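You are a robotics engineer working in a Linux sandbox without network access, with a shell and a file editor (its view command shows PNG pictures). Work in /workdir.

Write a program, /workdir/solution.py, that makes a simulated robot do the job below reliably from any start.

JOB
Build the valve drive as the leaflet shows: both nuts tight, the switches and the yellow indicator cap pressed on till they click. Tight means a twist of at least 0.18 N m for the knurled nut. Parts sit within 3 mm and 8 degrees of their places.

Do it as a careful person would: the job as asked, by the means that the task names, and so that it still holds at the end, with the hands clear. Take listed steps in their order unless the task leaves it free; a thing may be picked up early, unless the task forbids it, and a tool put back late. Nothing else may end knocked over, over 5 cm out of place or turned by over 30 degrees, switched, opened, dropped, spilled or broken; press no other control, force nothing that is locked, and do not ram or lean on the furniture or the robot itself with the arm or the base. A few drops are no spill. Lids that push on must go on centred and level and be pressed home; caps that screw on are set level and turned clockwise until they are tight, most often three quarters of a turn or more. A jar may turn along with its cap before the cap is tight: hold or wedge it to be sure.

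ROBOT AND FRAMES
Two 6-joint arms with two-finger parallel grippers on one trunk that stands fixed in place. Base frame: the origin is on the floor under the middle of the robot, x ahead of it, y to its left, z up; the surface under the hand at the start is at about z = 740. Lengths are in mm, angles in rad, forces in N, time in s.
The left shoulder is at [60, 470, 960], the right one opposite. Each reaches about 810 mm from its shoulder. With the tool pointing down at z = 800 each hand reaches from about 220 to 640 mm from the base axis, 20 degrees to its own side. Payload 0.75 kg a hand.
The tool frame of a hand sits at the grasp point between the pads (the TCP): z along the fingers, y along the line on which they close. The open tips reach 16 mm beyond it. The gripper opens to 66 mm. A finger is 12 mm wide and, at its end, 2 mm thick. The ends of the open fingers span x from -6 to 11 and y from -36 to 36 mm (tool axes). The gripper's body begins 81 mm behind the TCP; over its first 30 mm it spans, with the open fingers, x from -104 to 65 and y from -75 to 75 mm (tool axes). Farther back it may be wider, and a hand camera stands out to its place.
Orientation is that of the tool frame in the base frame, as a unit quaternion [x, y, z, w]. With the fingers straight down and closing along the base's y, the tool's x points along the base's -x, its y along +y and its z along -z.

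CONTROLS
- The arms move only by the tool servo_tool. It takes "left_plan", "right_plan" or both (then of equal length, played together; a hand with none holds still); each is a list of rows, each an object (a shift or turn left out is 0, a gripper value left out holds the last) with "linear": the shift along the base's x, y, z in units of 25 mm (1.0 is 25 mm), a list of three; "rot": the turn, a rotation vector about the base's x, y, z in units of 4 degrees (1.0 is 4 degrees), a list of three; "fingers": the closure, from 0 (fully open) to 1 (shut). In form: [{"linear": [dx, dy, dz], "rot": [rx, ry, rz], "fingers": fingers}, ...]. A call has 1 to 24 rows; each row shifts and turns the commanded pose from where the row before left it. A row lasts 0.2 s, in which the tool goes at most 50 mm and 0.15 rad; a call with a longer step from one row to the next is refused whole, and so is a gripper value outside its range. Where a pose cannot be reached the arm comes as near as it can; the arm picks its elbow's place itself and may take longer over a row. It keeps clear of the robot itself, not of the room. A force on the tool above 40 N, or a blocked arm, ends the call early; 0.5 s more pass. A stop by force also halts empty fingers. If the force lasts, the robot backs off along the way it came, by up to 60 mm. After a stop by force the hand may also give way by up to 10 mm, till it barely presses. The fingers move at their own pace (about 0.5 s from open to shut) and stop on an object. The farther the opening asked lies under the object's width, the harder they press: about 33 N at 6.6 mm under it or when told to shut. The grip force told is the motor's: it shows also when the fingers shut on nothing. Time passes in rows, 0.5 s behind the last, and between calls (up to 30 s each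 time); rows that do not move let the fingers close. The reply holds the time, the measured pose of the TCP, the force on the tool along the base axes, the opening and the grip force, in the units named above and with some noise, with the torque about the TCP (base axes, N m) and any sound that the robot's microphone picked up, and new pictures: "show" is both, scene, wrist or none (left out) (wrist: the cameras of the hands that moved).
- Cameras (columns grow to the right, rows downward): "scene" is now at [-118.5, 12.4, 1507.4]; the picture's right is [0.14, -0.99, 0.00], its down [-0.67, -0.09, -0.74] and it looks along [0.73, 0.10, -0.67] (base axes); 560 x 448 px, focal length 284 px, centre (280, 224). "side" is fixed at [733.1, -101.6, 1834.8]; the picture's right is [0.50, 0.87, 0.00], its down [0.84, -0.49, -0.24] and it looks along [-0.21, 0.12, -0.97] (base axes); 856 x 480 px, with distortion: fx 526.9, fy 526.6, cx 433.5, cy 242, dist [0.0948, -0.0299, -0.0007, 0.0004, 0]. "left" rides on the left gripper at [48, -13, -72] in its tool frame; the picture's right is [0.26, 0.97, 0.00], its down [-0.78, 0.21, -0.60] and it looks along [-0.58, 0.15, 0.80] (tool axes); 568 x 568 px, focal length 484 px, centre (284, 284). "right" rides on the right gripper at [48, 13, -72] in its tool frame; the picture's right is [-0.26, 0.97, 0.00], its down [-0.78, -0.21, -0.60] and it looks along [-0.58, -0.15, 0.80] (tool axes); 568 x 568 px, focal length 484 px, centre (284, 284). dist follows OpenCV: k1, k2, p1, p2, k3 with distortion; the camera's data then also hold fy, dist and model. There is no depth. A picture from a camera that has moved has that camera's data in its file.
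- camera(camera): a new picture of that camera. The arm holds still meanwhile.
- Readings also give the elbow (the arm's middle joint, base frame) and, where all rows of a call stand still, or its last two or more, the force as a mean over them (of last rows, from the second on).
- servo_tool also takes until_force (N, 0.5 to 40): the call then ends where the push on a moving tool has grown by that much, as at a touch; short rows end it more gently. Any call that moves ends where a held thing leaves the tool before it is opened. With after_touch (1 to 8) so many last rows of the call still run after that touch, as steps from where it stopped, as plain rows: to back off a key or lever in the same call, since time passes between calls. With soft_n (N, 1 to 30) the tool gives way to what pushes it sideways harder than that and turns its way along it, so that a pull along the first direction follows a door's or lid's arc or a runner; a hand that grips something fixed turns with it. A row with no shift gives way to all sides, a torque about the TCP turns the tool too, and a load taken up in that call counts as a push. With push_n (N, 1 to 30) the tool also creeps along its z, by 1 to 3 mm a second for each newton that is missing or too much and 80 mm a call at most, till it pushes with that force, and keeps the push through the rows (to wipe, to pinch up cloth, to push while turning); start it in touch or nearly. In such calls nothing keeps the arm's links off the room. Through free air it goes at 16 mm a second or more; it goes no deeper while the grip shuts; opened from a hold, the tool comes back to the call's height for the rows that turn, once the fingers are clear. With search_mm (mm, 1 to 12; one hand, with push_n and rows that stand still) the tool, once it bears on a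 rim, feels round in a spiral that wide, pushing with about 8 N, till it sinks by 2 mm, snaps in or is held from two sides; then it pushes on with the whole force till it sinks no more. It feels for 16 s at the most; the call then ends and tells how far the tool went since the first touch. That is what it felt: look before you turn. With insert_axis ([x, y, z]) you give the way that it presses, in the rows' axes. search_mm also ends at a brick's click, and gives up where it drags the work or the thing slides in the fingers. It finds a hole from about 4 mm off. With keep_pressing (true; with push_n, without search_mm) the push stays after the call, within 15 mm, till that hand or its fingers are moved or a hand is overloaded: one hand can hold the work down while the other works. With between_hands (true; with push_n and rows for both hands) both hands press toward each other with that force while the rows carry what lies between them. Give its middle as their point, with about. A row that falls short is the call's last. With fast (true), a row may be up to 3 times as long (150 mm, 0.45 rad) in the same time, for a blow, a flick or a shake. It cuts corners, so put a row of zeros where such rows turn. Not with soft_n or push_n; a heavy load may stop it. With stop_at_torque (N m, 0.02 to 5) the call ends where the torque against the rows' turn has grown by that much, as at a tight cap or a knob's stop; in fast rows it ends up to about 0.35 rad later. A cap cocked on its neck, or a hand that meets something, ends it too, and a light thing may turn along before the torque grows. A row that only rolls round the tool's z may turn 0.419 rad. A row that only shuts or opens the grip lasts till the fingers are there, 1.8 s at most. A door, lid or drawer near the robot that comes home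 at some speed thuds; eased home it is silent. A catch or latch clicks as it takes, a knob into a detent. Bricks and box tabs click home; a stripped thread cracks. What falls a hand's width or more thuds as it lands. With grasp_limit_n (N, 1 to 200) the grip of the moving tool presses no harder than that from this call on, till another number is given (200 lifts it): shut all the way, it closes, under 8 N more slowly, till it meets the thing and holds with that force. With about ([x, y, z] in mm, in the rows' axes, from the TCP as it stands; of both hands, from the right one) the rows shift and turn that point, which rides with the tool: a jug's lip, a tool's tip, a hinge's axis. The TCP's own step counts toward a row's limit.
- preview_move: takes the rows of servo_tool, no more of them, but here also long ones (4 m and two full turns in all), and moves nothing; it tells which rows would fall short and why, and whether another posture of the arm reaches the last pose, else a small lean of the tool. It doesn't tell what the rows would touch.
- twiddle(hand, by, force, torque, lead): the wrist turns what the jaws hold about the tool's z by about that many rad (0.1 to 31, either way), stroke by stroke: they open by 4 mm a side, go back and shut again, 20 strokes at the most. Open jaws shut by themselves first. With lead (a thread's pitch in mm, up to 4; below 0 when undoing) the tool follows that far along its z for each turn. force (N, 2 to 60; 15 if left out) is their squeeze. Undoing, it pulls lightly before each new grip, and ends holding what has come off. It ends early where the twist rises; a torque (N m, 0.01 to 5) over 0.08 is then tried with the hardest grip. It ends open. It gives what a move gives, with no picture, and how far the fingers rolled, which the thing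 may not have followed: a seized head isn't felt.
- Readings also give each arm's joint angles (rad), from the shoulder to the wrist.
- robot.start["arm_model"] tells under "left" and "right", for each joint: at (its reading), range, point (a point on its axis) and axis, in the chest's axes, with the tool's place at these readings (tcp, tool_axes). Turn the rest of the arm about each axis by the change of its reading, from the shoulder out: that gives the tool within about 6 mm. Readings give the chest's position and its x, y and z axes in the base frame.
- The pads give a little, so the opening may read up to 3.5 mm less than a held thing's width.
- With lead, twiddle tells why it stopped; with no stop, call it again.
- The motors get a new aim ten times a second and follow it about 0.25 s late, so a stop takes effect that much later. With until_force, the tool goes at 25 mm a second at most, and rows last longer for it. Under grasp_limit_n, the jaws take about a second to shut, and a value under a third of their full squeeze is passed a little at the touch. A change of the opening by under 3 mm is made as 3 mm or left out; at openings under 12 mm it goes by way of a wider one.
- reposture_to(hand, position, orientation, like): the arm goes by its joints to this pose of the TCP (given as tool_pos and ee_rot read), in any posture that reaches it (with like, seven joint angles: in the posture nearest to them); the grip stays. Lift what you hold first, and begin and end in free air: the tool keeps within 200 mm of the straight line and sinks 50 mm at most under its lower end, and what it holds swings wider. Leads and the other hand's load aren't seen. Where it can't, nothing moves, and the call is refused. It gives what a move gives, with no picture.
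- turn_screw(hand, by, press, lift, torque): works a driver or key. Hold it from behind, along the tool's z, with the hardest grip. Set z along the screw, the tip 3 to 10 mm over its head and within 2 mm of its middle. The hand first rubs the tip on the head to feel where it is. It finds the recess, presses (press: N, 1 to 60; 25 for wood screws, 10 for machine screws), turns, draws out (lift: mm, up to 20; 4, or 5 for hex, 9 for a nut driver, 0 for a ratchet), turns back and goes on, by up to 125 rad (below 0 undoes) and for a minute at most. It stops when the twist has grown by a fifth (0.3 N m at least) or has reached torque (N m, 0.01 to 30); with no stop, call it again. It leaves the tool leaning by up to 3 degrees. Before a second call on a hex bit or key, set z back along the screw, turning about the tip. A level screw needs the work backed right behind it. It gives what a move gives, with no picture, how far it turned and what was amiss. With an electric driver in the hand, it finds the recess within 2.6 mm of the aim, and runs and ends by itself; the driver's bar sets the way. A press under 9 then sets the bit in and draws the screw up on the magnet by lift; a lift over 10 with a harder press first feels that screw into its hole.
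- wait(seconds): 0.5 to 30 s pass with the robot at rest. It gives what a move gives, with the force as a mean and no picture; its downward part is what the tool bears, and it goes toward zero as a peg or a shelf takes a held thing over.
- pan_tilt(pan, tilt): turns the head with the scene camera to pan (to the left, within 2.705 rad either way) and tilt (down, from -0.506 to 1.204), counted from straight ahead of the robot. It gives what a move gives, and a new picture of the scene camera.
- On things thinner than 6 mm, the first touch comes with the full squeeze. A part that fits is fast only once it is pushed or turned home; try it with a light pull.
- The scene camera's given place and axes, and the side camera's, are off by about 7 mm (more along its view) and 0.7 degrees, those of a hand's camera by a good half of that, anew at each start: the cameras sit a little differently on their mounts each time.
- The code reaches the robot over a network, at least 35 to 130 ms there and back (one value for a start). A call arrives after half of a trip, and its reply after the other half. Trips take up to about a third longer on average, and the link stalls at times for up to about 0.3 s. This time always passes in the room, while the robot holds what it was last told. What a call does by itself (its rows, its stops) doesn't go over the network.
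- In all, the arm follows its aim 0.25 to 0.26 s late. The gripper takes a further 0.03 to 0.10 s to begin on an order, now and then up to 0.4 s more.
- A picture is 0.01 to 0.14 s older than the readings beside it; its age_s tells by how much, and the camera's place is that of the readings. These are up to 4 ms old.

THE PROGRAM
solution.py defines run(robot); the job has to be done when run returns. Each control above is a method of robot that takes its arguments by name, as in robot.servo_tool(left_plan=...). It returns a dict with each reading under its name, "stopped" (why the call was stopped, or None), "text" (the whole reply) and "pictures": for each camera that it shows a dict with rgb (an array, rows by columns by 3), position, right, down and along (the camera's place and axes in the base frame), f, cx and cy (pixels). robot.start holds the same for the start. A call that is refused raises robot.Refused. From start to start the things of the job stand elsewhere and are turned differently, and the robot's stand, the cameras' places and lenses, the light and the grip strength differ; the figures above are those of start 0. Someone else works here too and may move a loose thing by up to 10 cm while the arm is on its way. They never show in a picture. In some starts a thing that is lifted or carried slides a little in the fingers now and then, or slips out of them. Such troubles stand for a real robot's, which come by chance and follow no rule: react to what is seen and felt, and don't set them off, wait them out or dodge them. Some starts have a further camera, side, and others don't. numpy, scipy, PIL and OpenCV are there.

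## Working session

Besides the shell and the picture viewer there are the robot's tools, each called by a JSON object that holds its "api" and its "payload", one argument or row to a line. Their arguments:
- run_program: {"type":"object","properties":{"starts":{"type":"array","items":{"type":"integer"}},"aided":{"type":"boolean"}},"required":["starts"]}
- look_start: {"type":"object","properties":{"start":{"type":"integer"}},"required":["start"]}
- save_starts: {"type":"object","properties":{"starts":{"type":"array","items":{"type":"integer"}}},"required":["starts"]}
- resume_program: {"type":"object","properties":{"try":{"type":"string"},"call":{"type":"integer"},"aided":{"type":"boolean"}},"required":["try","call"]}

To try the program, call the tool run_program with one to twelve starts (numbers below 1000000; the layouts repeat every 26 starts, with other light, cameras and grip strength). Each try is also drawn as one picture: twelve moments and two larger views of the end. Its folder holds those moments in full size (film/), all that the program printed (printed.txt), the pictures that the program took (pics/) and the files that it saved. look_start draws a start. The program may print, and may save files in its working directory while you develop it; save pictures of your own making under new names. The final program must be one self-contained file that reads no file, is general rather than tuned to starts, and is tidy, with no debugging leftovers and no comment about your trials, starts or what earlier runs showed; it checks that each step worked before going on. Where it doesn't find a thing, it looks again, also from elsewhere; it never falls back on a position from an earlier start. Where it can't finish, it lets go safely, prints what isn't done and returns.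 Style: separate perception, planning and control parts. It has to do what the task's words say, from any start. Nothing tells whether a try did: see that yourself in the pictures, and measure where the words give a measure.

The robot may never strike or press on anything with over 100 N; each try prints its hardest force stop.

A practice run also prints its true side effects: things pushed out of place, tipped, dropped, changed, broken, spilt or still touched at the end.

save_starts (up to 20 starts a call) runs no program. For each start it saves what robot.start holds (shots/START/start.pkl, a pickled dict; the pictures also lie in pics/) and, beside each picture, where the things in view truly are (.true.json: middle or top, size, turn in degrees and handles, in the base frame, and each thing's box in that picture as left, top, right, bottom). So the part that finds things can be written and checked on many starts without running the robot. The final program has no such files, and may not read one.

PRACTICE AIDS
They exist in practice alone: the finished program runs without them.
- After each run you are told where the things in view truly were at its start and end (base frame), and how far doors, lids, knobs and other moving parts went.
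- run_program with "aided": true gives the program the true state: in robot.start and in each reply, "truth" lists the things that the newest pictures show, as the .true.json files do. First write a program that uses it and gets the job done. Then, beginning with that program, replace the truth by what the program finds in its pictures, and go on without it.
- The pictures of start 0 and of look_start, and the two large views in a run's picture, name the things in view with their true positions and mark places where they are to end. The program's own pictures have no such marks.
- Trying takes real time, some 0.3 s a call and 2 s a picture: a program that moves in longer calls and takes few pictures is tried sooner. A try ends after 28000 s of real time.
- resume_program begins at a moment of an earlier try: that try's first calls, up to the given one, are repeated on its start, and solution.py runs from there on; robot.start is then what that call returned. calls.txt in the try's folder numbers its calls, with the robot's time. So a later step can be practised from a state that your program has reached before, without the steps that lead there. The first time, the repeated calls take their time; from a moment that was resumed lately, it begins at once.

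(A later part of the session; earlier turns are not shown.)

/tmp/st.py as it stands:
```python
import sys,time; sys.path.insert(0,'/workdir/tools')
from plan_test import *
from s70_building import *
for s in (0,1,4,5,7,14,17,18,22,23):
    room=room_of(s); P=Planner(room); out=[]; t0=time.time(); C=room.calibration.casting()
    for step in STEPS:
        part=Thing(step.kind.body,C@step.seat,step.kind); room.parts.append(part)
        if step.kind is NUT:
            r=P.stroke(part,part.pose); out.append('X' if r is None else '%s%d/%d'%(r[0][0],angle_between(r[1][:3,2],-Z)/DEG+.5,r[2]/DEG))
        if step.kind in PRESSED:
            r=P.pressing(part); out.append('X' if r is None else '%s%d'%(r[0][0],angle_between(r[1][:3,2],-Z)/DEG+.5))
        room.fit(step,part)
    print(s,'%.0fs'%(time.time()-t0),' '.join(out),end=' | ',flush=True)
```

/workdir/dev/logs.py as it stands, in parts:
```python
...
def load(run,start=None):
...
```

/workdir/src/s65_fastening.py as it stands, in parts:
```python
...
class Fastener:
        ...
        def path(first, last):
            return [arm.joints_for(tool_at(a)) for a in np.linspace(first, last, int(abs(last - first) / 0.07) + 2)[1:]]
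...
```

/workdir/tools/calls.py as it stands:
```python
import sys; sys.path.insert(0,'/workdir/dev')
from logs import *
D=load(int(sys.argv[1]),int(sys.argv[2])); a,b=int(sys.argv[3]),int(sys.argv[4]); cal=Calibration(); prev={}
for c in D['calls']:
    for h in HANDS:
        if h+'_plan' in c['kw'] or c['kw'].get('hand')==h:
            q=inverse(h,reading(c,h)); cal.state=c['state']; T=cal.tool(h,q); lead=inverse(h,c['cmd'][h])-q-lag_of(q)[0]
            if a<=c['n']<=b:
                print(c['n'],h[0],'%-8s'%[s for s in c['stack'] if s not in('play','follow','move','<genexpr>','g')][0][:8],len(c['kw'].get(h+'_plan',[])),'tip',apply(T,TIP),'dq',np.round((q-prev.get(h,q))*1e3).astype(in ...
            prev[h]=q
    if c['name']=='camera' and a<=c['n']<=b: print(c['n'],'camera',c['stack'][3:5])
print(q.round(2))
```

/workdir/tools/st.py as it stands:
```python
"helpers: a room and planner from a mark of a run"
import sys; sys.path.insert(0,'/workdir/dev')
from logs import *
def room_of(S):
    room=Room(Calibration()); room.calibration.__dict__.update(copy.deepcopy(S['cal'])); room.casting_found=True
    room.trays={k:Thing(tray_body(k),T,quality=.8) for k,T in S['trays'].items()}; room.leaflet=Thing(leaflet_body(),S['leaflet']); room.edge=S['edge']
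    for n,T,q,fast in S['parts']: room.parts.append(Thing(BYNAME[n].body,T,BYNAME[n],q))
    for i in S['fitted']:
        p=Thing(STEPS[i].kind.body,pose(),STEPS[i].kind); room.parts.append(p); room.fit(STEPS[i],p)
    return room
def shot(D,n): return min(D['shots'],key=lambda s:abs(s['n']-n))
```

View /tmp/m.png

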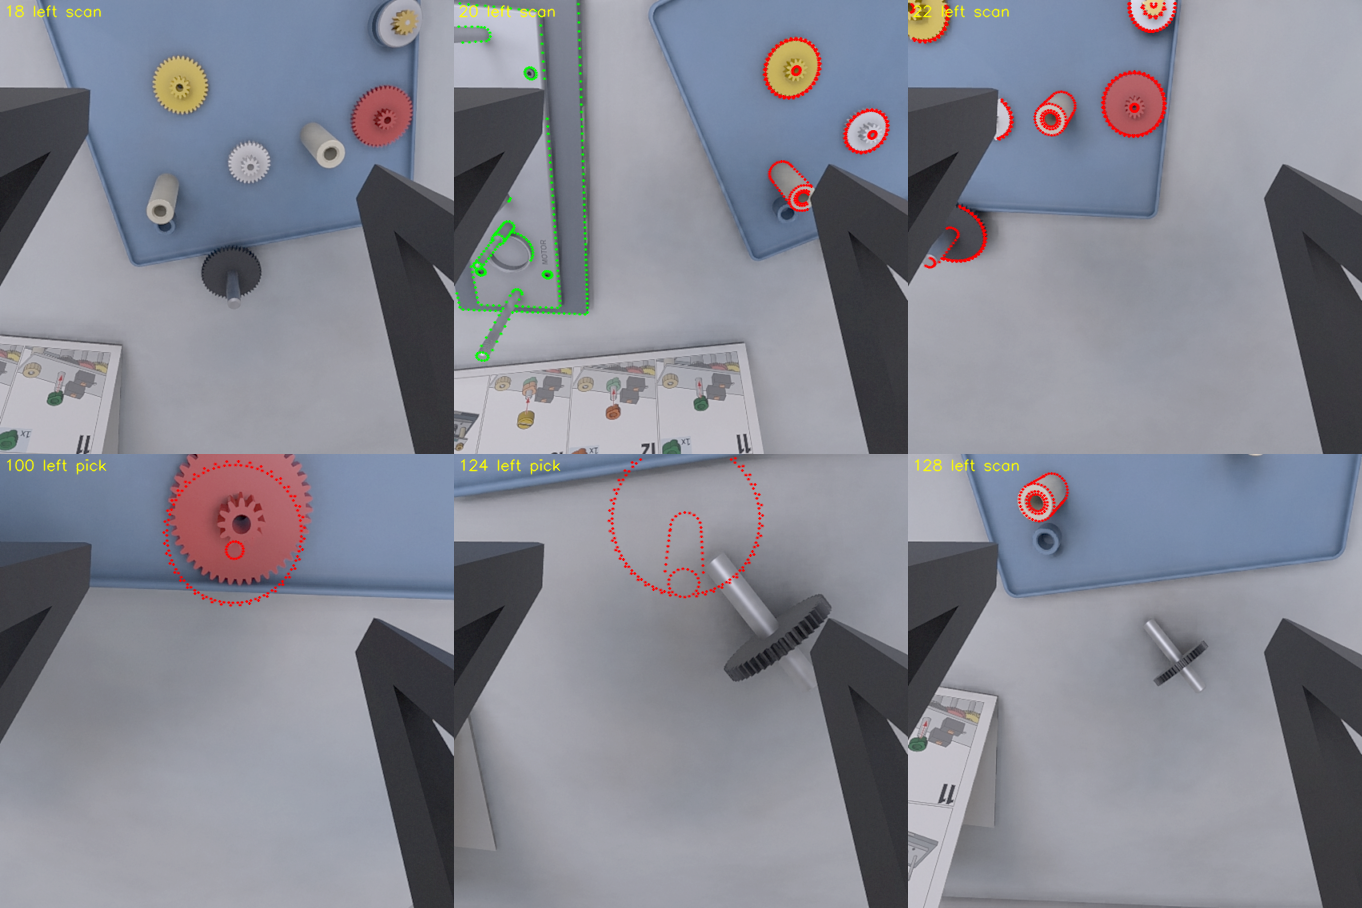

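```bash
cd /workdir; python3 - <<'E'
import sys; sys.path.insert(0,'/workdir/tools')
from st import *
D=load(31,146)
last=None
for c in D['calls']:
    tr=c['r'].get('truth') or c.get('truth')
    if tr:
        for t in tr:
            if 'wheel' in t['name'] and c['n']<135:
                print(c['n'],c['r']['time_s'],t['centre'],t['tilt'],t['yaw'],t['foot_top_z'])
E
python3 tools/calls.py 031 146 98 112 | cut -c1-200; cat src/s42_spotting.py
```

```text
1 0.9 [633.0, 368.0, 774.0] 0 172.0 [740.0, 809.0]
2 3.9 [633.0, 368.0, 774.0] 0 172.0 [740.0, 809.0]
3 4.8 [633.0, 368.0, 774.0] 0 172.0 [740.0, 809.0]
4 7.8 [633.0, 368.0, 774.0] 0 172.0 [740.0, 809.0]
5 9.1 [633.0, 368.0, 774.0] 0 172.0 [740.0, 809.0]
98 camera ['check_on_casting', 'advance']
99 l travel   21 tip [505.2 480.3 793. ] dq [-690 -325  784   14 -296 1501] lead [ 2 11 10 -2 -7  5] F [-1 -1  3] 65.5  
100 camera ['take_hold', 'pick']
101 l close_on 2 tip [506.8 473.6 782.9] dq [ 18  16  13  -7 -42  20] lead [ 5 13 13 -4 -6  4] F [1 0 3] 20.0  
102 l close_on 4 tip [506.1 473.4 752.5] dq [  0  63   9   1 -71   0] lead [ 7 13 13 -4 -6  3] F [1 0 3] 20.0  
103 l settle   1 tip [505.9 472.8 752.3] dq [ 1  0  1  0 -1  1] lead [ 6 11  7 -3  6  2] F [0 0 1] 20.0  
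104 l settle   1 tip [504.  472.1 752.1] dq [ 2  0  1 -1  8 -3] lead [ 5 11  8 -2 -3 -1] F [-3  0  2] 20.0  
105 l grip     1 tip [503.9 471.9 752.1] dq [ 0  0  0  0  0 -5] lead [ 5 11  8 -2 -3  4] F [-3 -1  2] 9.9  
106 l pick     5 tip [505.2 471.5 782.1] dq [  1 -60 -14   1  74  -1] lead [  4 -15   1  -2  -8   5] F [ 1  0 -6] 9.9  
107 camera ['pick', 'bring']
108 l travel   24 tip [535.7 214.6 857.9] dq [  510   188  -629     5   428 -2519] lead [ 3  5  8  1 -4 -2] F [-10   5   0] 9.9  
109 l travel   11 tip [502.3 113.5 853.2] dq [ 185  122 -213    3   92 -905] lead [-1 14 -2  0 -1  2] F [-9  7  1] 9.9  
110 camera ['look_down', 'bring_over']
111 l lower    4 tip [503.7 117.8 832.2] dq [ -5  15  40  -9 -50   4] lead [-2 12  4  0 -2  6] F [ 4 -3  2] 9.9  
112 camera ['look_down', 'put_on']
[-0.1 -0.4  2.1  0.1  1.4 -0.1]
from s40_finding import *  # LINK

# =====================================================================================
# Perception: finding the loose parts by colour and outline
# =====================================================================================

# Hue and its tolerance (degrees), and the ranges of saturation and log brightness, against the bench's grey.
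COLOURS = {"brass": (74, 5, (0.42, 0.74), (-1.2, 0.8)), "yellow": (81, 5, (0.64, 1.5), (-1.2, 0.8)),
           "orange": (54, 9, (0.36, 1.3), (-1.3, 0.8)), "red": (28, 10, (0.45, 1.4), (-1.5, 0.5)),
           "green": (174, 12, (0.27, 0.9), (-1.6, 0.5)), "teal": (209, 11, (0.14, 0.9), (-1.4, 0.4)),
           "beige": (73, 22, (0.07, 0.22), (-0.6, 0.8)), "white": (0, 400, (-1, 0.07), (-0.3, 0.9)),
           "black": (0, 400, (-1, 0.1), (-3.0, -0.55)), "dark": (0, 400, (-1, 0.12), (-3.0, -0.2)),
           "shaded": (0, 400, (-1, 0.12), (-3.0, -0.4)), "steel": (0, 400, (-1, 0.2), (-3.0, 1.5)),
           "gold": (72, 5.5, (0.33, 1.1), (-2.0, 0.8)), "faint orange": (38, 26, (0.13, 1.3), (-1.7, 0.8))}
FOUND, SURE = 0.58, 0.68             # agreements from which a fit counts, and needs no second look
MAP_PITCH = 1.5          # mm per pixel of a rectified map


def bench_grey(picture):
    colours = picture.colour[::4, ::4].reshape(-1, 3)
    colours = colours[(np.abs(colours[:, 1:]) < 0.14).all(1)]
    return np.median(colours[colours[:, 0] > np.percentile(colours[:, 0], 90) - 0.4], 0)


def likeness(colours, name):
    """How well colours, taken against the bench's grey, match a named one (0 to 1)."""
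    hue, tolerance, saturations, brightnesses = COLOURS[name]

    def within(value, bounds, soft):
        return np.clip(np.minimum(value - bounds[0], bounds[1] - value) / soft + 0.5, 0, 1)
    off = wrap(np.arctan2(colours[..., 2], colours[..., 1]) / DEG - hue, 360)
    return (within(off, (-tolerance, tolerance), 4) * within(colours[..., 0], brightnesses, 0.2)
            * within(np.hypot(colours[..., 1], colours[..., 2]), saturations, 0.06)).astype(np.float32)


def colour_match(picture, kind, T):
    """How well the kind's colours show at pose T (camera frame): the worst of them, each on its best face."""
    matches = []
    for name, faces in kind.marks:
        shares = []
        for points in faces:
            seen = apply(T, points[~kind.body.hides(points, inv(T)[:3, 3], -0.4)])
            seen = seen[picture.shows(seen)]
            if len(seen) >= max(3, len(points) / 8):
                colours = picture.sample(picture.colour, picture.project(seen)[None])[0] - picture.grey
                shares.append(float(likeness(colours, name).mean()))
        matches.append(max(shares, default=0.33 if kind is SWITCH else 0.5))
    return min(matches)


def edge_on(kind, T):
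    """Whether a toothed disc at pose T (camera frame) is seen so flatly that any straight line would match it."""
    return kind in (*GEARS, WHEEL) and abs(T[:3, 2] @ unit(apply(T, kind.centre))) < 0.35


def fit_part(picture, kind, expected, covariance, rng, keep=2):
    """A part's fit near its expected pose (camera frame); the agreement also reflects its colours."""
    def judge(fit):
        match = colour_match(picture, kind, fit.pose)
        if kind in (MOTOR, *GEARS[1:], WHEEL):      # their teeth blur, but their colours are telling
            return fit.agreement ** 0.5 * min(1.0, 0.1 + match * (1.0 if kind is WHEEL else 1.5 if kind is MOTOR else 1.3))
        return fit.agreement * min(1.0, 0.25 + match * (1.6 if kind is SWITCH else 1.25))
    fit = locate(picture, kind.body, expected, covariance, rng, keep, judge)
    if not kind.copies:
        fit.pose = fit.pose @ pose(R=rot_z(heading(fit.pose[:3, :3].T @ expected[:3, 0])))
    return fit


class LevelMap:
    """The picture laid out flat on a level plane of the room."""

    def __init__(self, picture, z):
        self.picture, self.z = picture, z
        corners = picture.on_level([(u, v) for u in (0, picture.width) for v in (0, picture.height)], z)[:, :2]
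        below = picture.camera[:2, 3]
        self.low, high = np.maximum(corners.min(0), below - 450), np.minimum(corners.max(0), below + 450)
        xs, ys = (np.arange(a, b, MAP_PITCH) for a, b in zip(self.low, high))
        grid = np.stack(np.broadcast_arrays(xs[None], ys[:, None], z), -1)
        self.pixels = picture.project(apply(inv(picture.camera), grid)).astype(np.float32)

    def of(self, image):
        return cv2.remap(image, self.pixels[..., 0], self.pixels[..., 1], cv2.INTER_LINEAR)

    def point(self, column_row):
        return np.r_[self.low + MAP_PITCH * np.asarray(column_row, float), self.z]

    @staticmethod
    def ring_mean(image, inner, outer):
        span = np.arange(-int(outer / MAP_PITCH) - 1, int(outer / MAP_PITCH) + 2) * MAP_PITCH
        radius = np.hypot(span, span[:, None])
        kernel = ((radius >= inner) & (radius <= outer)).astype(np.float32)
        return cv2.filter2D(image, -1, kernel / kernel.sum(), borderType=cv2.BORDER_CONSTANT)


def open_bench(picture, room):
    """Masks of the pixels that show the bench and what stands on it, without the casting and with it."""
    coarse = np.stack(np.meshgrid(np.arange(2, picture.width, 4), np.arange(2, picture.height, 4)), -1)
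    points, eye = picture.on_level(coarse.reshape(-1, 2), BENCH_Z + 1), picture.camera[:3, 3]
    free = picture.shows(points @ picture.camera[:3, :3] - eye @ picture.camera[:3, :3], 0) & (points[:, 0] < 900)
    free &= apply(inv(room.edge), points)[:, 0] > -15
    masks = []
    for body, T, margin in ((room.leaflet.body, room.leaflet.pose, 8), (room.assembly, room.calibration.casting(), 2)):
        free[free] = ~body.hides(apply(inv(T), points[free]), apply(inv(T), eye), margin)
        masks.insert(0, cv2.resize(free.reshape(coarse.shape[:2]).astype(np.float32), (picture.width, picture.height)))
    return masks


def face_centres(picture, kind, alike, count):
    """Points of the room at which the kind's round face stands out most."""
    height, radius, bore = kind.face
    flat = LevelMap(picture, BENCH_Z + 3 + height)
    slope = np.sqrt((picture.slope_u ** 2 + picture.slope_v ** 2).sum(-1))
    edges, alike = flat.of(slope / (slope + 1.5 * EDGE_CONTRAST)), flat.of(alike)
    merit = flat.ring_mean(alike, bore, radius)
    if kind.colour == "white":
        merit *= 1.5 * (flat.ring_mean(edges, radius, radius + 2) - flat.ring_mean(edges, radius + 5, radius + 8)
                        + flat.ring_mean(edges, 2, 7) / 2)
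    else:
        merit -= 0.7 * flat.ring_mean(alike, kind.radius + 2, kind.radius + 6)
    if bore > 4:
        merit -= 0.25 * flat.ring_mean(alike, 0, bore - 2)
    for _ in range(count):
        _, best, _, at = cv2.minMaxLoc(merit)
        if best < 0.3:
            break
        cv2.circle(merit, at, int(1.1 * kind.radius / MAP_PITCH), 0, -1)
        yield flat.point(at)


def weights_round(picture, image, centre, radii):
    """Angles round a point of the room, and the image's mean along each over these radii."""
    angles = np.arange(72) * 5 * DEG
    points = centre + np.asarray(radii)[:, None, None] * np.c_[np.cos(angles), np.sin(angles), 0 * angles]
    return angles, picture.sample(image, picture.project(apply(inv(picture.camera), points))).mean(0)


def plate_guesses(picture, alike):
    flat = LevelMap(picture, BENCH_Z + 18)
    label = cv2.morphologyEx((flat.of(alike) > 0.4).astype(np.uint8), cv2.MORPH_CLOSE, np.ones((5, 5)))
    for outline in cv2.findContours(label, cv2.RETR_EXTERNAL, cv2.CHAIN_APPROX_NONE)[0]:
        centre, sides, angle = cv2.minAreaRect(outline)
        if 38 < max(sides) * MAP_PITCH < 75 and 3 < min(sides) * MAP_PITCH < 12:
            yaw = (angle + 90 * (sides[1] > sides[0])) * DEG
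            yield [pose(flat.point(centre), rot_z(yaw + turn)) @ pose([-np.mean(LABEL_X), -np.mean(LABEL_Y), -PLATE])
                   for turn in (0, np.pi)]


def dark_spots(picture, mask):
    """Pixels at the middles of small round patches that are darker than all around them."""
    pits = cv2.morphologyEx(picture.colour[..., 0], cv2.MORPH_BLACKHAT, cv2.getStructuringElement(cv2.MORPH_ELLIPSE, (35, 35)))
    spots = []
    for depth in (0.14, 0.3):
        _, _, stats, centres = cv2.connectedComponentsWithStats((pits * mask > depth).astype(np.uint8))
        for (_, _, width, height, area), centre in zip(stats[1:], centres[1:]):
            compact = 4 <= min(width, height) and max(width, height) < min(36, 2.2 * min(width, height))
            if compact and area > 0.45 * width * height and all(norm(centre - spot) > 6 for spot in spots):
                spots.append(centre)
    return np.reshape(spots[:60], (-1, 2))


def hole_rows(picture, spots):
    """Middles and directions (camera frame) of rows of spots spaced like the plate's holes, the best first."""
    fours, rows = set(), []
    for a, b in itertools.combinations(spots, 2):
        way = unit(b - a)
        in_line = np.flatnonzero(np.abs((spots - a) @ [-way[1], way[0]]) < 2.5)
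        in_line = in_line[np.argsort(spots[in_line] @ way)].tolist()
        fours.update(tuple(in_line[i:i + 4][::sense]) for i in range(len(in_line) - 3) for sense in (1, -1))
    for four, xs in itertools.product(map(list, fours), itertools.combinations(PLATE_HOLES, 4)):
        rays = picture.rays(spots[four])
        line = np.linalg.svd(np.vstack([np.hstack([skew(ray), x / 50 * skew(ray)]) for ray, x in zip(rays, xs)]))[2][-1]
        middle, way = line.reshape(2, 3) * [[50], [1]] * np.sign(line[2]) / norm(line[3:])
        misses = np.linalg.norm(picture.project(middle + np.outer(PLATE_HOLES, way))[:, None] - spots, axis=-1).min(1)
        height, slope = apply(picture.camera, middle)[2] - BENCH_Z, abs(picture.camera[2, :3] @ way)
        if np.sort(misses)[3] < 1.5 and 110 * slope - 15 < height < 140 and slope < 0.7:
            rows.append((np.minimum(misses, 4).sum() + 4 * slope, middle, way))
    return [row[1:] for row in sorted(rows, key=lambda row: row[0])]


def fallen_plate_guesses(picture, alike, mask):
    """For each row of holes, the likeliest poses of a plate that lies or leans there, either way up."""
    strips, tried = [TOP_PLATE.marks[0][1][0] * [1, side, 1] for side in (1, -1)], []
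    for middle, way in hole_rows(picture, dark_spots(picture, mask)):
        if len(tried) == 3 or any(norm(middle + 50 * way - other) < 20 for other in tried):
            continue
        tried.append(middle + 50 * way)
        across = unit(np.cross(picture.camera[2, :3], way))
        level = pose(middle, np.c_[way, across, np.cross(way, across)])
        rolled = [level @ pose(R=rot_x(roll * DEG)) @ pose(-PLATE * Z) for roll in range(-72, 73, 8)]
        rolled = sorted((T for T in rolled if T[:3, 2] @ unit(middle) < -0.3),
                        key=lambda T: -edge_merits(picture, TOP_PLATE.body, T @ FLIP, np.zeros((1, 3)), 2)[0])
        poses = []
        for T in rolled[:3]:
            points = [apply(T, strip) for strip in strips]
            teal = [picture.sample(alike, picture.project(strip)[None]).mean() for strip in points]
            if min(picture.shows(strip).mean() for strip in points) > 0.5 and (teal[0] > 0.2 or max(teal) < 0.03):
                poses.append(picture.camera @ (T if teal[0] > 0.2 else T @ FLIP))
        if poses:
            yield poses


def upright_guesses(picture, room, kind, alike):
    """For each likely place of a part of this kind, the pose in which it may be standing there."""
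    for centre in face_centres(picture, kind, alike, 4):
        centre = picture.on_level(picture.project(apply(inv(picture.camera), centre)), room.floor(centre) + kind.face[0])
        yaw = 0.0
        if kind in CAMS:
            angles, weights = weights_round(picture, alike, centre, (12.5, 13.5, 14.5))
            yaw = np.angle(weights ** 2 @ np.exp(1j * angles)) + np.pi / 2
        elif kind is CAP:
            angles, weights = weights_round(picture, alike, centre, (4, 6, 8))
            yaw = np.angle((1 - weights) @ np.exp(2j * angles)) / 2
        yield [pose(centre - kind.face[0] * Z, rot_z(yaw))]


def patches(picture, kind, mask):
    """Patches of colour of the right size for the kind: the pixel, the part's point there, and its leeway."""
    if kind is SWITCH:
        signs = [("faint orange", 17.9, 16, 1.6, 2.2), ("shaded", 8.4, 450, 0.7, 3.5)]
    else:
        signs = [(kind.colour, np.vstack(kind.marks[0][1])[:, 2].mean(), 800 if kind is SLEEVE else 3.5 * kind.face[1] ** 2,
                  1.3, 1.5 + 0.2 * kind.face[1] + 4 * (kind is SLEEVE))]
    for colour, height, usual, tolerance, leeway in signs:
        alike = cv2.blur(likeness(picture.colour - picture.grey, colour) * mask, (3, 3))
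        _, _, stats, centres = cv2.connectedComponentsWithStats((alike > 0.3).astype(np.uint8))
        scales = picture.focal / np.linalg.norm(picture.on_level(centres, BENCH_Z + 15) - picture.camera[:3, 3], axis=1)
        misfits = np.abs(np.log(np.maximum(stats[:, cv2.CC_STAT_AREA], 1) / scales ** 2 / usual))
        for i in np.argsort(misfits)[:4]:
            if i and misfits[i] < tolerance:
                yield centres[i], height * Z, leeway


@functools.lru_cache(None)
def attitudes(kind):
    """The ways in which a part may lie or lean, as rotations."""
    if kind is SWITCH:
        return [rot_z(a * DEG) @ R for R in (np.eye(3), rot_x(np.pi / 2), rot_y(np.pi / 2)) for a in range(0, 360, 15)]
    tilts = [0, 28, 55, 90] + [116, 150, 180] * (not kind.reversible)
    return [rot_z(a) @ rot_y(tilt * DEG) for tilt in tilts
            for a in np.linspace(0, 2 * np.pi, 1 + int((12 + kind.height / 2) * np.sin(tilt * DEG)), endpoint=False)]


def tumbled_guesses(picture, room, kind, mask):
    """For each patch of the kind's colour, the likeliest poses of a part that lies there in any way."""
    back = inv(picture.camera)
    for pixel, anchor, leeway in patches(picture, kind, mask):
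        corners = kind.body.corners() - anchor
        way = picture.camera[:3, :3] @ unit(picture.rays(pixel))
        ray = picture.camera[:3, 3] + np.arange(70, 480, 1.5)[:, None] * way
        floor, blocked = room.floor(picture.on_level(pixel, BENCH_Z + 12)), room.clearance(ray, *room.parts) < 1
        if not (blocked.any() or ray[-1, 2] < floor):
            continue
        shifts = lattice(*[np.linspace(-leeway, leeway, 7)] * 2, [0]) @ rot(shortest_turn(Z, picture.rays(pixel))).T

        def placed(R):
            lift = -(corners @ R[2]).min()
            landed = (ray[:, 2] < floor + lift) | np.roll(blocked & (ray[:, 2] > floor + 10), -int(min(lift, 12) / 1.5))
            T = pose(ray[np.argmax(landed)] - R @ anchor, R)
            merits = edge_merits(picture, kind.body, back @ T, shifts, 2)
            T = shifted(T, picture.camera[:3, :3] @ shifts[np.argmax(merits)])
            return (0.0 if edge_on(kind, back @ T) else merits.max()), T
        found = sorted(map(placed, attitudes(kind)), key=lambda item: -item[0])[:10]
        if kind.copies and kind is not SWITCH:
            found = [max((placed(T[:3, :3] @ rot_z(a * DEG)) for a in range(0, 360 // kind.copies, 20)),
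                         key=lambda item: item[0]) for _, T in found[:4]]
        found.sort(key=lambda item: -item[0] * (0.5 + colour_match(picture, kind, back @ item[1])))
        poses = []
        for merit, T in found:
            if merit > 0.08 and len(poses) < 3 and all(angle_between(T[:3, 2], other[:3, 2]) > 25 * DEG for other in poses):
                poses.append(T)
        if poses:
            yield poses


def may_be_propped(room, part):
    rim = apply(part.pose, part.corners)
    props = [thing for thing in room.things() if thing is not part and norm(thing.pose[:3, 3] - part.pose[:3, 3]) > 10]
    return any(thing.body.distance(apply(inv(thing.pose), rim)).min() < 2 for thing in props)


def levelled(part):
    """The part's pose, turned about its middle into the nearest one in which it can lie on a level plane."""
    down = -part.pose[2, :3]
    spin = np.eye(3) if part.body.hulls else rot_z(heading(down))
    rest = min([-Z] + [spin @ -lie[2, :3] for lie in part.kind.lies], key=lambda way: angle_between(way, down))
    return turned(part.pose, shortest_turn(part.pose[:3, :3] @ rest, -Z), part.middle)


def refit(picture, room, part, rng, shift=4.0, turn=5 * DEG):
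    """Fit a loose part near where it is believed to be: lying flat, unless it fits clearly better otherwise."""
    kind, sight = part.kind, unit(part.middle - picture.camera[:3, 3])

    def near(T, height, tilt, depth=0.0):
        expected = inv(picture.camera) @ T
        spread = picture.spread([shift, shift, height], [tilt, tilt, turn if kind.copies or abs(T[2, 2]) < 0.99 else 0.01])
        spread[:3, :3] += np.outer(*[sight @ picture.camera[:3, :3] * depth] * 2)
        spread[3:, 3:] += np.outer(*[expected[:3, 2] * (0 if kind.copies else kind.yaw_period / 2.5)] * 2)
        return fit_part(picture, kind, expected, carried(spread, -expected[:3, 2] * kind.height / 2), rng, 2 + 2 * (kind is WHEEL))
    if kind is TOP_PLATE:
        return near(part.pose, 1 + shift, 0.7 * shift * DEG)
    flat, fit = levelled(part), Fit(None)
    hover = apply(flat, part.corners)[:, 2].min() - room.floor(part.middle)
    if abs(hover) < 4.5:
        fit = near(shifted(flat, -hover * sight / min(sight[2], -0.4)), 0.6, 1.0 * DEG)
    propped = norm(gap(flat, part.pose)[3:]) > 3 * DEG or may_be_propped(room, part)
    for T, tilt, bar in ((flat, 1.0 * DEG, 0.05), (part.pose, 12 * DEG, 0.06)):
        if (propped and fit.agreement < 0.9) or (fit.agreement < 0.8 and tilt < 2 * DEG):
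            other = near(T, 2.0, tilt, 6.0 * propped)
            astray = angle_between(picture.camera[:3, :3] @ other.pose[:3, 2], T[:3, 2]) > 32 * DEG
            fit = other if fit.pose is None or (other.agreement > fit.agreement + bar and not astray) else fit
    if kind.reversible and (picture.camera @ fit.pose)[2, 2] < -0.1:
        fit.pose = fit.pose @ pose(kind.height * Z, rot_y(np.pi))
    return fit


def spot_parts(picture, room, kinds, rng, thorough=False):
    """Add the parts of these kinds that the picture shows to the room; if thorough, however they may have fallen."""
    (bench, anywhere), colours = open_bench(picture, room), picture.colour - picture.grey
    for kind in kinds:
        alike, shift, turn = likeness(colours, kind.colour), 2.5, 12 * DEG
        if kind is TOP_PLATE:
            guesses, shift, turn = list(plate_guesses(picture, alike * (anywhere if thorough else bench))), 7, 3 * DEG
            if thorough:
                guesses += fallen_plate_guesses(picture, alike, anywhere)
        else:
            guesses = [] if kind is SWITCH else list(upright_guesses(picture, room, kind, alike * bench))
            if thorough or kind is SWITCH:
                guesses += tumbled_guesses(picture, room, kind, anywhere if thorough else bench)
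        for poses in guesses:
            sightings = []
            for T in poses:
                fit = refit(picture, room, Thing(kind.body, T, kind), rng, shift, turn)
                part = Thing(kind.body, picture.camera @ fit.pose, kind)
                whole = picture.shows(apply(fit.pose, part.corners)).mean()
                askew = norm(gap(levelled(part), part.pose)[3:]) > 6 * DEG and kind is not TOP_PLATE
                plausible = whole > (0.8 if kind is SWITCH else 0.6) and room.has_room_for(part) and not edge_on(kind, fit.pose)
                if plausible and fit.agreement > FOUND + 0.05 * askew:
                    part.quality = fit.agreement * (0.5 + whole / 2) - 0.04 * askew
                    sightings.append(part)
            if sightings:
                room.note(max(sightings, key=lambda part: part.quality))Traceback (most recent call last):
  File "<stdin>", line 10, in <module>
KeyError: 'time_s'
```

```bash
cd /workdir; cat src/s55_eyes.py; cat src/s40_finding.py src/s38_room.py
```

```text
from s50_arm import *  # LINK

# =====================================================================================
# Control: looking round
# =====================================================================================

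SCAN_PATTERN = ((0, 0), (0, -120), (0, 120), (-95, 100), (-95, -100), (95, 0), (95, 130), (95, -130), (0, 240), (-170, 0))
PARKED = {hand: pose([300, -480 * SIDE[hand], 1010], tool_axes(0)) for hand in HANDS}


class Eyes:
    """Takes the hands' cameras to where they are needed and keeps the room up to date."""

    def __init__(self, robot, arms, planner):
        self.robot, self.arms, self.planner = robot, arms, planner
        self.room, self.calibration = planner.room, planner.room.calibration
        self.rng = np.random.default_rng(0)
        self.greys = {hand: [] for hand in HANDS}

    def use(self, hand):
        """This hand's arm, with the other one out of its way."""
        for other in self.arms.values():
            if other.hand != hand:
                self.park(other)
        return self.arms[hand]

    def park(self, arm):
        if norm(arm.tool[:3, 3] - PARKED[arm.hand][:3, 3]) > 60:
            arm.travel(PARKED[arm.hand])

    def snap(self, arm):
        picture = arm.picture()
        greys = self.greys[arm.hand]
        if len(greys) < 5:
            greys.append(bench_grey(picture))
        picture.grey = np.median(greys, 0)
        return picture

    def around(self, picture, subject=None):
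        """The picture with everything but the subject (by default the casting) known to be in front."""
        back = inv(picture.camera)
        others = [thing for thing in self.room.things()
                  if thing is not subject and (subject or thing.body is not self.room.assembly)]
        return picture.screened(picture.blockers + [(thing.body, back @ thing.pose, -0.4) for thing in others
                                                    if norm(thing.pose[:3, 3] - picture.camera[:3, 3]) < 450])

    def view(self, hand, target, distance, **wishes):
        """A picture of a point, with the fingers open unless they hold a part; None if the hand cannot get one."""
        T = self.planner.viewpoint(hand, np.asarray(target, float), distance, **wishes)
        if T is None:
            return None
        arm = self.use(hand)
        arm.travel(T, None if arm.held else FULL_OPENING)
        return self.snap(arm)

    def learn_fingers(self, picture):
        arm = self.arms[picture.hand]
        expected = inv(self.calibration.mount(arm.hand))
        spread = carried(spread_of(3.5, 0.35 * DEG), expected[:3, 3])
        fit = locate(picture.screened([]), fingers_body(arm.opening), expected, spread, self.rng)
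        if fit.agreement > 0.55:
            self.calibration.saw_fingers(arm.hand, fit)
        return fit.agreement > 0.55

    def learn_casting(self, picture, pushes=(0, 8)):
        """Fit the casting in a picture and correct the calibration by it. It may have been pushed this far."""
        view, before = self.around(picture), self.calibration.casting()
        for pushed in pushes:
            trial = copy.deepcopy(self.calibration)
            trial.loosen(pushed)
            expected, covariance = trial.expect(picture.hand, picture.joints)
            fit = locate(view, self.room.assembly, expected, 1.5 * covariance, self.rng)
            needs = ((0.72, 70), (0.6, 250)) if pushed else ((0.55, 30), (0.72, 12))
            good = any(fit.agreement > agreement and fit.support > support for agreement, support in needs)
            log("casting", pushed, good, fit.agreement, fit.support, (picture.camera[:3, :3] @ gap(fit.pose, expected).reshape(2, 3).T).T.ravel() * [1, 1, 1, 57, 57, 57])  # LINK
            if good:
                self.calibration.loosen(pushed)
                self.calibration.saw_casting(picture.hand, picture.joints, fit)
                picture.camera = self.calibration.camera(picture.hand, picture.joints)
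                self.room.carry_along(before)
            if good or fit.support < 25 * fit.agreement:
                break
        return good

    def relocate_casting(self, hand=None):
        """Look at the whole casting from above, since it may have been pushed; the picture that shows it, if any."""
        centre = self.calibration.casting()[:3, 3] + 50 * Z
        hand = hand or min(HANDS, key=lambda hand: norm(self.arms[hand].tool[:3, 3] - centre))
        for distance, turn in ((250, 0), (300, 25), (300, -25)):
            picture = self.view(hand, centre, distance, lean=5 * DEG, turn=turn * DEG, lowest=BENCH_Z + 160)
            if picture and self.learn_casting(picture, (4, 18)):
                return picture
        return None

    def overview(self, attempt):
        pan, tilt = ((0.0, 0.75), (0.15, 0.68), (-0.15, 0.82))[attempt]
        return Picture(self.robot.pan_tilt(pan=pan, tilt=tilt)["pictures"]["scene"])

    def find_casting(self, guess):
        for aside in (0, 110, -110):
            centre = guess + aside * Y
            for hand in sorted(HANDS, key=lambda hand: SIDE[hand] * centre[1]):
                picture = self.view(hand, centre, 330, lean=0.0, lowest=BENCH_Z + 150)
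                fit = casting_in(picture, self.room.assembly, centre, self.rng) if picture else Fit(None)
                if fit.agreement > 0.65 and fit.support > 130:
                    self.calibration.set_casting(picture.camera @ fit.pose)
                    self.calibration.saw_casting(hand, picture.joints, fit)
                    self.room.casting_found = True
                    return hand
        raise Setback("the casting was not found")

    def calibrate(self, hand):
        """Look at the casting from several sides, which shows the zero errors of the joints."""
        centre, seen = self.calibration.casting()[:3, 3] + 40 * Z, 0
        for lean, turn, distance in ((0, 0, 300), (40, 25, 220), (15, -30, 220), (25, 0, 260), (10, 35, 260)):
            if seen < 3:
                picture = self.view(hand, centre, distance, lean=lean * DEG, turn=SIDE[hand] * turn * DEG,
                                    lowest=BENCH_Z + 125)
                seen += bool(picture and self.learn_casting(picture))

    def learn_tray(self, picture, tray):
        """Fit a tray in a picture; where it does not match at its place, it may have been pushed."""
        view, expected = self.around(picture, tray), inv(picture.camera) @ tray.pose
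        for shift in (5, 14) if tray.quality else (14,):
            spread = picture.spread([shift, shift, 1.2], np.array([0.5, 0.5, shift / 3]) * DEG)
            fit = locate(view, tray.body, expected, spread, self.rng, 2)
            if (fit.agreement > 0.6 and fit.support > 25) or (shift == 5 and fit.agreement > 0.68 and fit.support > 12):
                T = picture.camera @ fit.pose
                tray.pose, tray.quality = pose([*T[:2, 3], BENCH_Z], rot_z(heading(T[:3, 0]))), fit.agreement
            if fit.agreement > 0.55 or fit.support < 25 * fit.agreement:
                break

    def survey(self):
        """Find the furniture of the job and calibrate both hands."""
        room = self.room
        for arm in self.arms.values():
            self.park(arm)
        for attempt in range(3):
            overview = self.overview(attempt)
            trays = trays_in_overview(overview)
            if trays:
                break
        else:
            raise Setback("the trays were not found")
        room.trays = {side: Thing(tray_body(side), T) for side, T in trays.items()}
        for arm in self.arms.values():
            if not self.learn_fingers(arm.picture()):
                picture = self.view(arm.hand, trays[arm.hand][:3, 3], 330, lowest=BENCH_Z + 150)
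                if not (picture and self.learn_fingers(picture)):
                    raise Setback("the %s camera does not show its fingers" % arm.hand)
        first = self.find_casting((trays["left"][:3, 3] + trays["right"][:3, 3]) / 2 - 20 * X)
        casting = self.calibration.casting()
        align_overview(overview, casting)
        nearest = min(T[0, 3] for T in trays.values()) - 120
        leaflet, edge = leaflet_in_overview(overview, casting), bench_edge_in_overview(overview, nearest)
        room.leaflet = Thing(leaflet_body(), pose(casting[:3, 3] + 175 * X) if leaflet is None else leaflet)
        room.edge = pose([nearest - 35, 0, BENCH_Z]) if edge is None else edge
        for hand in sorted(HANDS, key=lambda hand: hand != first):
            self.calibrate(hand)
            self.scan(hand, [kind for kind in KINDS if kind.side == hand], room.trays[hand].pose[:3, 3], 3, 6)

    def wanting(self, kinds):
        return [kind for kind in kinds
                if self.room.missing(kind) > 0 or any(part.quality < SURE for part in self.room.of_kind(kind))]

    def scan(self, side, kinds, centre, fewest, most, turn=0.0, thorough=False):
        """Look at the bench round a point till the parts of these kinds are found."""
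        tray, taken = self.room.trays[side], 0
        for dx, dy in SCAN_PATTERN:
            if taken >= most or (taken >= fewest and not self.wanting(kinds)):
                break
            target = np.r_[centre[:2], BENCH_Z] + [dx, -SIDE[side] * dy, 0]
            hand = min(HANDS, key=lambda hand: norm(target - SHOULDER[hand]) - 80 * (hand == side))
            picture = self.view(hand, target, 310, turn=turn)
            if picture:
                taken += 1
                self.learn_tray(picture, tray)
                spot_parts(picture, self.room, kinds if taken <= fewest else self.wanting(kinds), self.rng, thorough)

    def find(self, kind):
        """Look for a part: where it was last, then round its tray, the casting and the other tray."""
        room, last_seen = self.room, self.room.lost.pop(kind, None)
        casting, askance = self.calibration.casting()[:3, 3], 35 * DEG * SIDE[kind.side]
        places = [(kind.side, room.trays[kind.side].pose[:3, 3], 10, 0.0), (kind.side, casting, 5, 0.0),
                  *((side, tray.pose[:3, 3], 5, 0.0) for side, tray in room.trays.items() if side != kind.side),
                  (kind.side, casting, 10, askance), (kind.side, room.trays[kind.side].pose[:3, 3], 10, askance)]
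        if last_seen is not None:
            side = min(HANDS, key=lambda side: norm(room.trays[side].pose[:3, 3] - last_seen))
            places[:0] = [(side, last_seen, 5, 0.0), (side, last_seen, 2, askance)]
        wanted = len(room.of_kind(kind)) + (room.missing(kind) > 0)
        for side, centre, most, turn in places:
            if len(room.of_kind(kind)) < wanted:
                self.scan(side, [kind], centre, 1, most, turn, True)
        return len(room.of_kind(kind)) >= wanted

    def examine(self, part):
        """Look at a loose part from above; False if it is not there."""
        for hand in sorted(HANDS, key=lambda hand: norm(part.middle - SHOULDER[hand])):
            picture = self.view(hand, part.middle, 190 + part.kind.radius)
            if picture:
                return self.inspect(picture, part)
        return True

    def inspect(self, picture, part):
        """Fit a loose part and its neighbours in a close picture; False if it is not there."""
        room, middle = self.room, part.middle
        for tray in room.trays.values():
            if norm(tray.pose[:3, 3] - middle) < 220:
                self.learn_tray(picture, tray)
        for other in sorted(room.parts, key=lambda other: other is not part):
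            if other is part or norm(other.middle - middle) < 80 + other.kind.radius:
                view = self.around(picture, other)
                whole = view.shows(apply(inv(picture.camera) @ other.pose, other.corners + 2 * Z)).mean()
                fit = refit(view, room, other, self.rng) if other is part or whole > 0.6 else None
                confirmed = fit and norm(gap(picture.camera @ fit.pose, other.pose)[:3]) < 3
                if fit and fit.agreement > FOUND - 0.11 * confirmed:
                    other.pose = picture.camera @ fit.pose
                    other.quality = fit.agreement if other is part else max(fit.agreement, other.quality)
                elif other is part or (fit and whole > 0.9 and fit.agreement < 0.35):
                    room.lose(other)
        spot_parts(picture, room, [kind for kind in KINDS if room.missing(kind) > 0 and kind is not part.kind], self.rng)
        if part not in room.parts or part.quality < SURE:
            part.quality += 0.05         # another reading of the picture has to be clearly better
            spot_parts(picture, room, [part.kind], self.rng, True)
        return part in room.parts

    def check_hold(self, arm, picture):
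        """Measure how the held part sits between the fingers; False if it is not seen there."""
        kind, mount = arm.held.kind, self.calibration.mount(arm.hand)
        view, best = picture.screened(picture.blockers[:1]), Fit(None)
        for start, shift, swing in ((arm.gripped, 1.2, 1.5), (arm.in_hand, 4.0, 5.0), (arm.in_hand, 7.0, 20.0)):
            spread = spread_of([shift, 0.3 * shift, shift], np.array([0.7 * shift, swing, 0.8 * shift]) * DEG)
            spread = carried(spread, start[:3, 3] - TIP)
            spread[3:, 3:] += np.outer(start[:3, 2], start[:3, 2]) * (0 if kind.copies else kind.yaw_period / 2.5) ** 2
            fit = fit_part(view, kind, inv(mount) @ start, rotated(spread, mount[:3, :3].T), self.rng, 3)
            best = fit if fit.agreement > best.agreement + 0.07 else best
            if best.agreement > 0.85 - 0.03 * shift:
                break
        log("in hand", best.agreement, None if best.pose is None else gap(mount @ best.pose, arm.gripped) * [1, 1, 1, 57, 57, 57], arm.opening)  # LINK
        if best.agreement > 0.36:
            arm.in_hand = mount @ best.pose
            arm.held.pose = arm.tool @ arm.in_hand
            if norm(gap(arm.in_hand, arm.gripped) * [1, 1, 1, 40, 40, 40]) > 3:
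                arm.gripped = arm.in_hand
        return best.agreement > 0.36

    def sight_offered(self, arm, part, shift):
        """Fit a part that the other hand holds out; its pose may be off by about this shift."""
        picture = self.snap(arm)
        fit = fit_part(picture, part.kind, inv(picture.camera) @ part.pose, spread_of(shift, 0.4 * shift * DEG), self.rng, 4)
        log("offered", fit.agreement, gap(picture.camera @ fit.pose, part.pose) * [1, 1, 1, 57, 57, 57])  # LINK
        if fit.agreement < 0.45:
            raise Setback("the %s is not seen in the other hand" % part.kind.name)
        part.pose = picture.camera @ fit.pose

    def seen_on_casting(self, picture, part, expected):
        """Fit the casting, and a part that was left on it at the expected pose (casting's frame)."""
        kind, best = part.kind, Fit(None)
        part.pose = self.calibration.casting() @ expected
        self.learn_casting(picture)
        part.pose = self.calibration.casting() @ expected
        view = self.around(picture, part)
        for shift, height, tilt, yaw in ((0.5, 0.7, 0.6, 4), (0.6, 7, 1, 10), (3, 8, 6, 10)):
            yaw = yaw * DEG if kind.copies else max(kind.yaw_period / 2.5, 0.01)
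            spread = picture.spread([shift, shift, height], [tilt * DEG, tilt * DEG, yaw])
            fit = fit_part(view, kind, inv(picture.camera) @ part.pose, spread, self.rng, 3)
            best = fit if fit.agreement > best.agreement + 0.06 else best
            if best.agreement > 0.8:
                break
        log("seen", best.agreement, None if best.pose is None else gap(self.room.on_casting(picture.camera @ best.pose), expected) * [1, 1, 1, 57, 57, 57])  # LINK
        if best.agreement > 0.5:
            part.pose = picture.camera @ best.pose
        return best.agreement > 0.5

    def check_on_casting(self, part, step):
        """Whether a part that was left on the casting is seen in its place; it is lost if it does not show at all."""
        expected = pose([*step.seat[:2, 3], self.room.on_casting(part.pose)[2, 3]])
        for arm in self.arms.values():
            if (norm(apply(arm.tool, TIP) - part.middle) < 90 and self.seen_on_casting(self.snap(arm), part, expected)
                    and step.holds(self.room.on_casting(part.pose))):
                return True
        whole = self.relocate_casting()
        middle = apply(self.calibration.casting() @ expected, part.kind.centre)
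        hands = sorted(HANDS, key=lambda hand: norm(middle - SHOULDER[hand]))
        closer = (self.view(hand, middle, distance, lean=10 * DEG, turn=turn * DEG, lowest=BENCH_Z + 110)
                  for distance, hand, turn in itertools.product((190, 270), hands, (25, -25)))
        for picture in itertools.chain(itertools.islice(filter(None, closer), 4), filter(None, [whole])):
            if self.seen_on_casting(picture, part, expected):
                return step.holds(self.room.on_casting(part.pose))
        self.room.lose(part)
        return False
from s38_room import *  # LINK

# =====================================================================================
# Perception: finding the furniture of the job
# =====================================================================================


def trays_in_overview(picture):
    """Rough poses of the two blue trays in the scene camera's picture, by side."""
    grid = np.stack(np.meshgrid(np.arange(picture.width), np.arange(picture.height)), -1)
    points = picture.on_level(grid, BENCH_Z + 7)
    ahead = (np.abs(points[..., 0] - 540) < 330) & (np.abs(points[..., 1]) < 750)
    blueness = np.median(picture.colour[ahead & (np.abs(points[..., 0] - 560) < 120)], 0) - picture.colour
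    blue = (ahead & (blueness[..., 2] + 0.5 * blueness[..., 1] > 0.2)).astype(np.uint8)
    count, labels, stats, _ = cv2.connectedComponentsWithStats(cv2.morphologyEx(blue, cv2.MORPH_CLOSE, np.ones((3, 3))))
    trays = []
    for label in 1 + np.argsort(-stats[1:, cv2.CC_STAT_AREA])[:2]:
        centre, sides, angle = cv2.minAreaRect(points[labels == label][:, :2].astype(np.float32))
        if min(sides) > 120:
            whole = np.abs(np.sort(sides) - [210, 238]).max() < 28
            trays.append(pose([*centre, BENCH_Z], rot_z(whole * wrap(angle * DEG, np.pi / 2))))
    return dict(zip(HANDS, sorted(trays, key=lambda T: -T[1, 3]))) if len(trays) == 2 else {}


def align_overview(picture, casting):
    """Shift the scene camera so that its picture puts the casting where the hands have found it."""
    for seen in sweep(picture, casting_body(), casting[:3, 3], (54, 54), 3, [heading(casting[:3, 0])], 2, 1):
        picture.camera = shifted(picture.camera, casting[:3, 3] - seen[:3, 3])


def leaflet_in_overview(picture, casting):
    body, fits = leaflet_body(), []
    spread = picture.spread([8, 8, 4], np.array([1, 2, 2]) * DEG)
    for T in sweep(picture, body, casting[:3, 3] + [210, 0, 0], (140, 230), 7, np.arange(-30, 31, 2.5) * DEG, 2):
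        expected = inv(picture.camera) @ T
        fits.append(refine(picture, body, expected, expected, spread, (4, 3)))
    best = max(fits, key=lambda fit: fit.agreement, default=None)
    return picture.camera @ best.pose if best and best.agreement > 0.55 else None


def bench_edge_in_overview(picture, inside):
    """A frame on the bench's near edge, with x into the bench: the last step from dark to light before x = inside."""
    xs, ys, options = np.arange(170, inside, 3.0), np.arange(-400, 401, 8.0), []
    for yaw in np.arange(-8, 8.1, 0.5) * DEG:
        grid = np.stack(np.broadcast_arrays(xs[:, None] - np.tan(yaw) * ys, ys, BENCH_Z), -1)
        light = picture.sample(picture.colour, picture.project(apply(inv(picture.camera), grid)))[..., 0]
        steps = np.median(light[3:] - light[:-3], 1)
        last = np.flatnonzero(steps >= min(0.6 * steps.max(), steps.max()))[-1]
        options.append((-steps.max() if steps.max() > 0.15 else np.inf, pose([xs[last + 1], 0, BENCH_Z], rot_z(yaw))))
    return cheapest(options)


def casting_in(picture, body, centre, rng):
    """The best fit of the casting within 130 mm of a point."""
    spread, fits = picture.spread([7, 7, 9], 2.5 * DEG), []
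    for T in sweep(picture, body, centre, (130, 130), 6.5, np.arange(0, 180, 4) * DEG, 6):
        for turn in (0, np.pi):
            fits.append(locate(picture, body, inv(picture.camera) @ T @ pose(R=rot_z(turn)), spread, rng, 2))
    return max(fits, key=lambda fit: fit.agreement * min(fit.support, 250), default=Fit(None))
from s22_job import *  # LINK
from s35_calibration import *  # LINK

# =====================================================================================
# Perception: what is believed to stand on the bench
# =====================================================================================

FAR = 30.0               # clearances beyond this do not matter


class Thing:
    def __init__(self, body, T, kind=None, quality=0.0):
        self.body, self.pose, self.kind, self.quality = body, T, kind, quality
        self.corners = body.corners()
        self.threaded = False            # of a nut: it has begun to go down its post
        self.fast = False                # screwed tight or clicked home

    @property
    def middle(self):
        return apply(self.pose, [0, 0, self.kind.height / 2])

    @property
    def tumbled(self):
        return bool(self.pose[2, 2] < (-0.3 if self.kind is SWITCH else 0.9))

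    @property
    def face_down(self):
        return self.kind is TOP_PLATE and self.pose[2, 2] < 0


class Room:
    """The casting with what is fitted to it, the trays, the leaflet and the loose parts."""

    def __init__(self, calibration):
        self.calibration = calibration
        self.assembly = casting_body()
        self.casting_found = False
        self.fitted = []
        self.trays = {}
        self.leaflet = None
        self.edge = None                 # a frame on the bench's near edge, with x into the bench
        self.parts = []
        self.lost = {}                   # by kind, where a part that has gone was last

    def things(self):
        casting = Thing(self.assembly, self.calibration.casting()) if self.casting_found else None
        return [thing for thing in (casting, self.leaflet, *self.trays.values(), *self.parts) if thing]

    def of_kind(self, kind):
        return [part for part in self.parts if part.kind is kind]

    def missing(self, kind):
        wanted = sum(step.kind is kind and step not in self.fitted for step in STEPS)
        return wanted - len(self.of_kind(kind))

    def note(self, found):
        """Take in a part that was seen, unless a better sighting claims its place or its kind is complete."""
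        rivals = [part for part in self.parts if norm(part.middle - found.middle) < (60 if found.kind is TOP_PLATE else 13)
                  and (part.kind is TOP_PLATE) == (found.kind is TOP_PLATE)]
        if not rivals and self.missing(found.kind) <= 0:
            rivals = sorted(self.of_kind(found.kind), key=lambda part: part.quality)[:1] or [found]
        if all(part.quality < found.quality for part in rivals):
            self.parts = [part for part in self.parts if part not in rivals] + [found]

    def has_room_for(self, part):
        """Whether a sighting can be a loose part: it is on the bench, and neither inside anything nor fitted."""
        place = self.on_casting(pose(part.middle))[:3, 3]
        return (apply(inv(self.edge), part.middle)[0] > -10 and part.middle[2] > BENCH_Z
                and self.leaflet.body.distance(apply(inv(self.leaflet.pose), part.middle)) > 5
                and all(norm(place - step.seat[:3, 3] - step.kind.height / 2 * Z) > (6, 14)[step.kind.colour == part.kind.colour]
                        for step in self.fitted))

    def lose(self, part):
        self.parts.remove(part)
        self.lost[part.kind] = part.middle

    def on_casting(self, T):
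        return inv(self.calibration.casting()) @ T

    def is_on_casting(self, T):
        return bool((np.abs(self.on_casting(T)[:2, 3]) < [115, 45]).all())

    def top(self):
        """Height of the assembly as it stands."""
        return float(self.assembly.corners()[:, 2].max())

    def lift(self, part, T, margin):
        """How far a part at pose T has to go straight up to be free; on the casting, with this margin."""
        foot = apply(T, part.corners)[:, 2].min() - BENCH_Z
        return max(self.top() + margin - foot, 12) if self.is_on_casting(T) else 28.0

    def carry_along(self, before):
        """What lies on the casting has moved with it from this pose."""
        for part in self.parts:
            if self.is_on_casting(part.pose):
                part.pose = self.calibration.casting() @ inv(before) @ part.pose

    def fit(self, step, part):
        """The part has become one with the casting. Teeth and cams may turn, so their edges are not used."""
        self.parts.remove(part)
        self.fitted.append(step)
        self.assembly.add(part.body, step.seat, 0.0 if part.kind.yaw_period else 0.8)

    def floor(self, point):
        """Height of the bench or tray under a point."""
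        for tray in self.trays.values():
            if (np.abs(apply(inv(tray.pose), [*point[:2], 0])[:2]) < [103, 117]).all():
                return BENCH_Z + TRAY_FLOOR
        return BENCH_Z

    def ground(self, points):
        """Heights of the bench, or of a tray's floor, rim or rests, under these points."""
        heights = np.zeros(points.shape[:-1])
        for side, tray in self.trays.items():
            cells = np.clip(np.round(apply(inv(tray.pose), points)[..., :2]).astype(int) + 125, 0, 250)
            heights = np.maximum(heights, tray_relief(side)[cells[..., 0], cells[..., 1]])
        return np.where(apply(inv(self.edge), points)[..., 0] < 15, 0, BENCH_Z + heights)

    def clearance(self, points, *without):
        """Distance of points from everything that stands up from the bench and the trays' floors."""
        flat = points.reshape(-1, 3)
        nearest = np.full(len(flat), FAR)
        x, y, z = np.ascontiguousarray(flat.T)
        for thing in self.things():
            if thing in without:
                continue
            corners = apply(thing.pose, thing.corners)
            low, high = corners.min(0) - FAR, corners.max(0) + FAR
            near = np.flatnonzero((z < high[2]) & (x > low[0]) & (x < high[0]) & (y > low[1]) & (y < high[1]))
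            for some in np.split(near, range(20000, len(near), 20000)):
                distance = thing.body.distance(apply(inv(thing.pose), flat[some]))
                nearest[some] = np.minimum(nearest[some], distance - 6 * (thing is self.leaflet))
        return nearest.reshape(points.shape[:-1])
```

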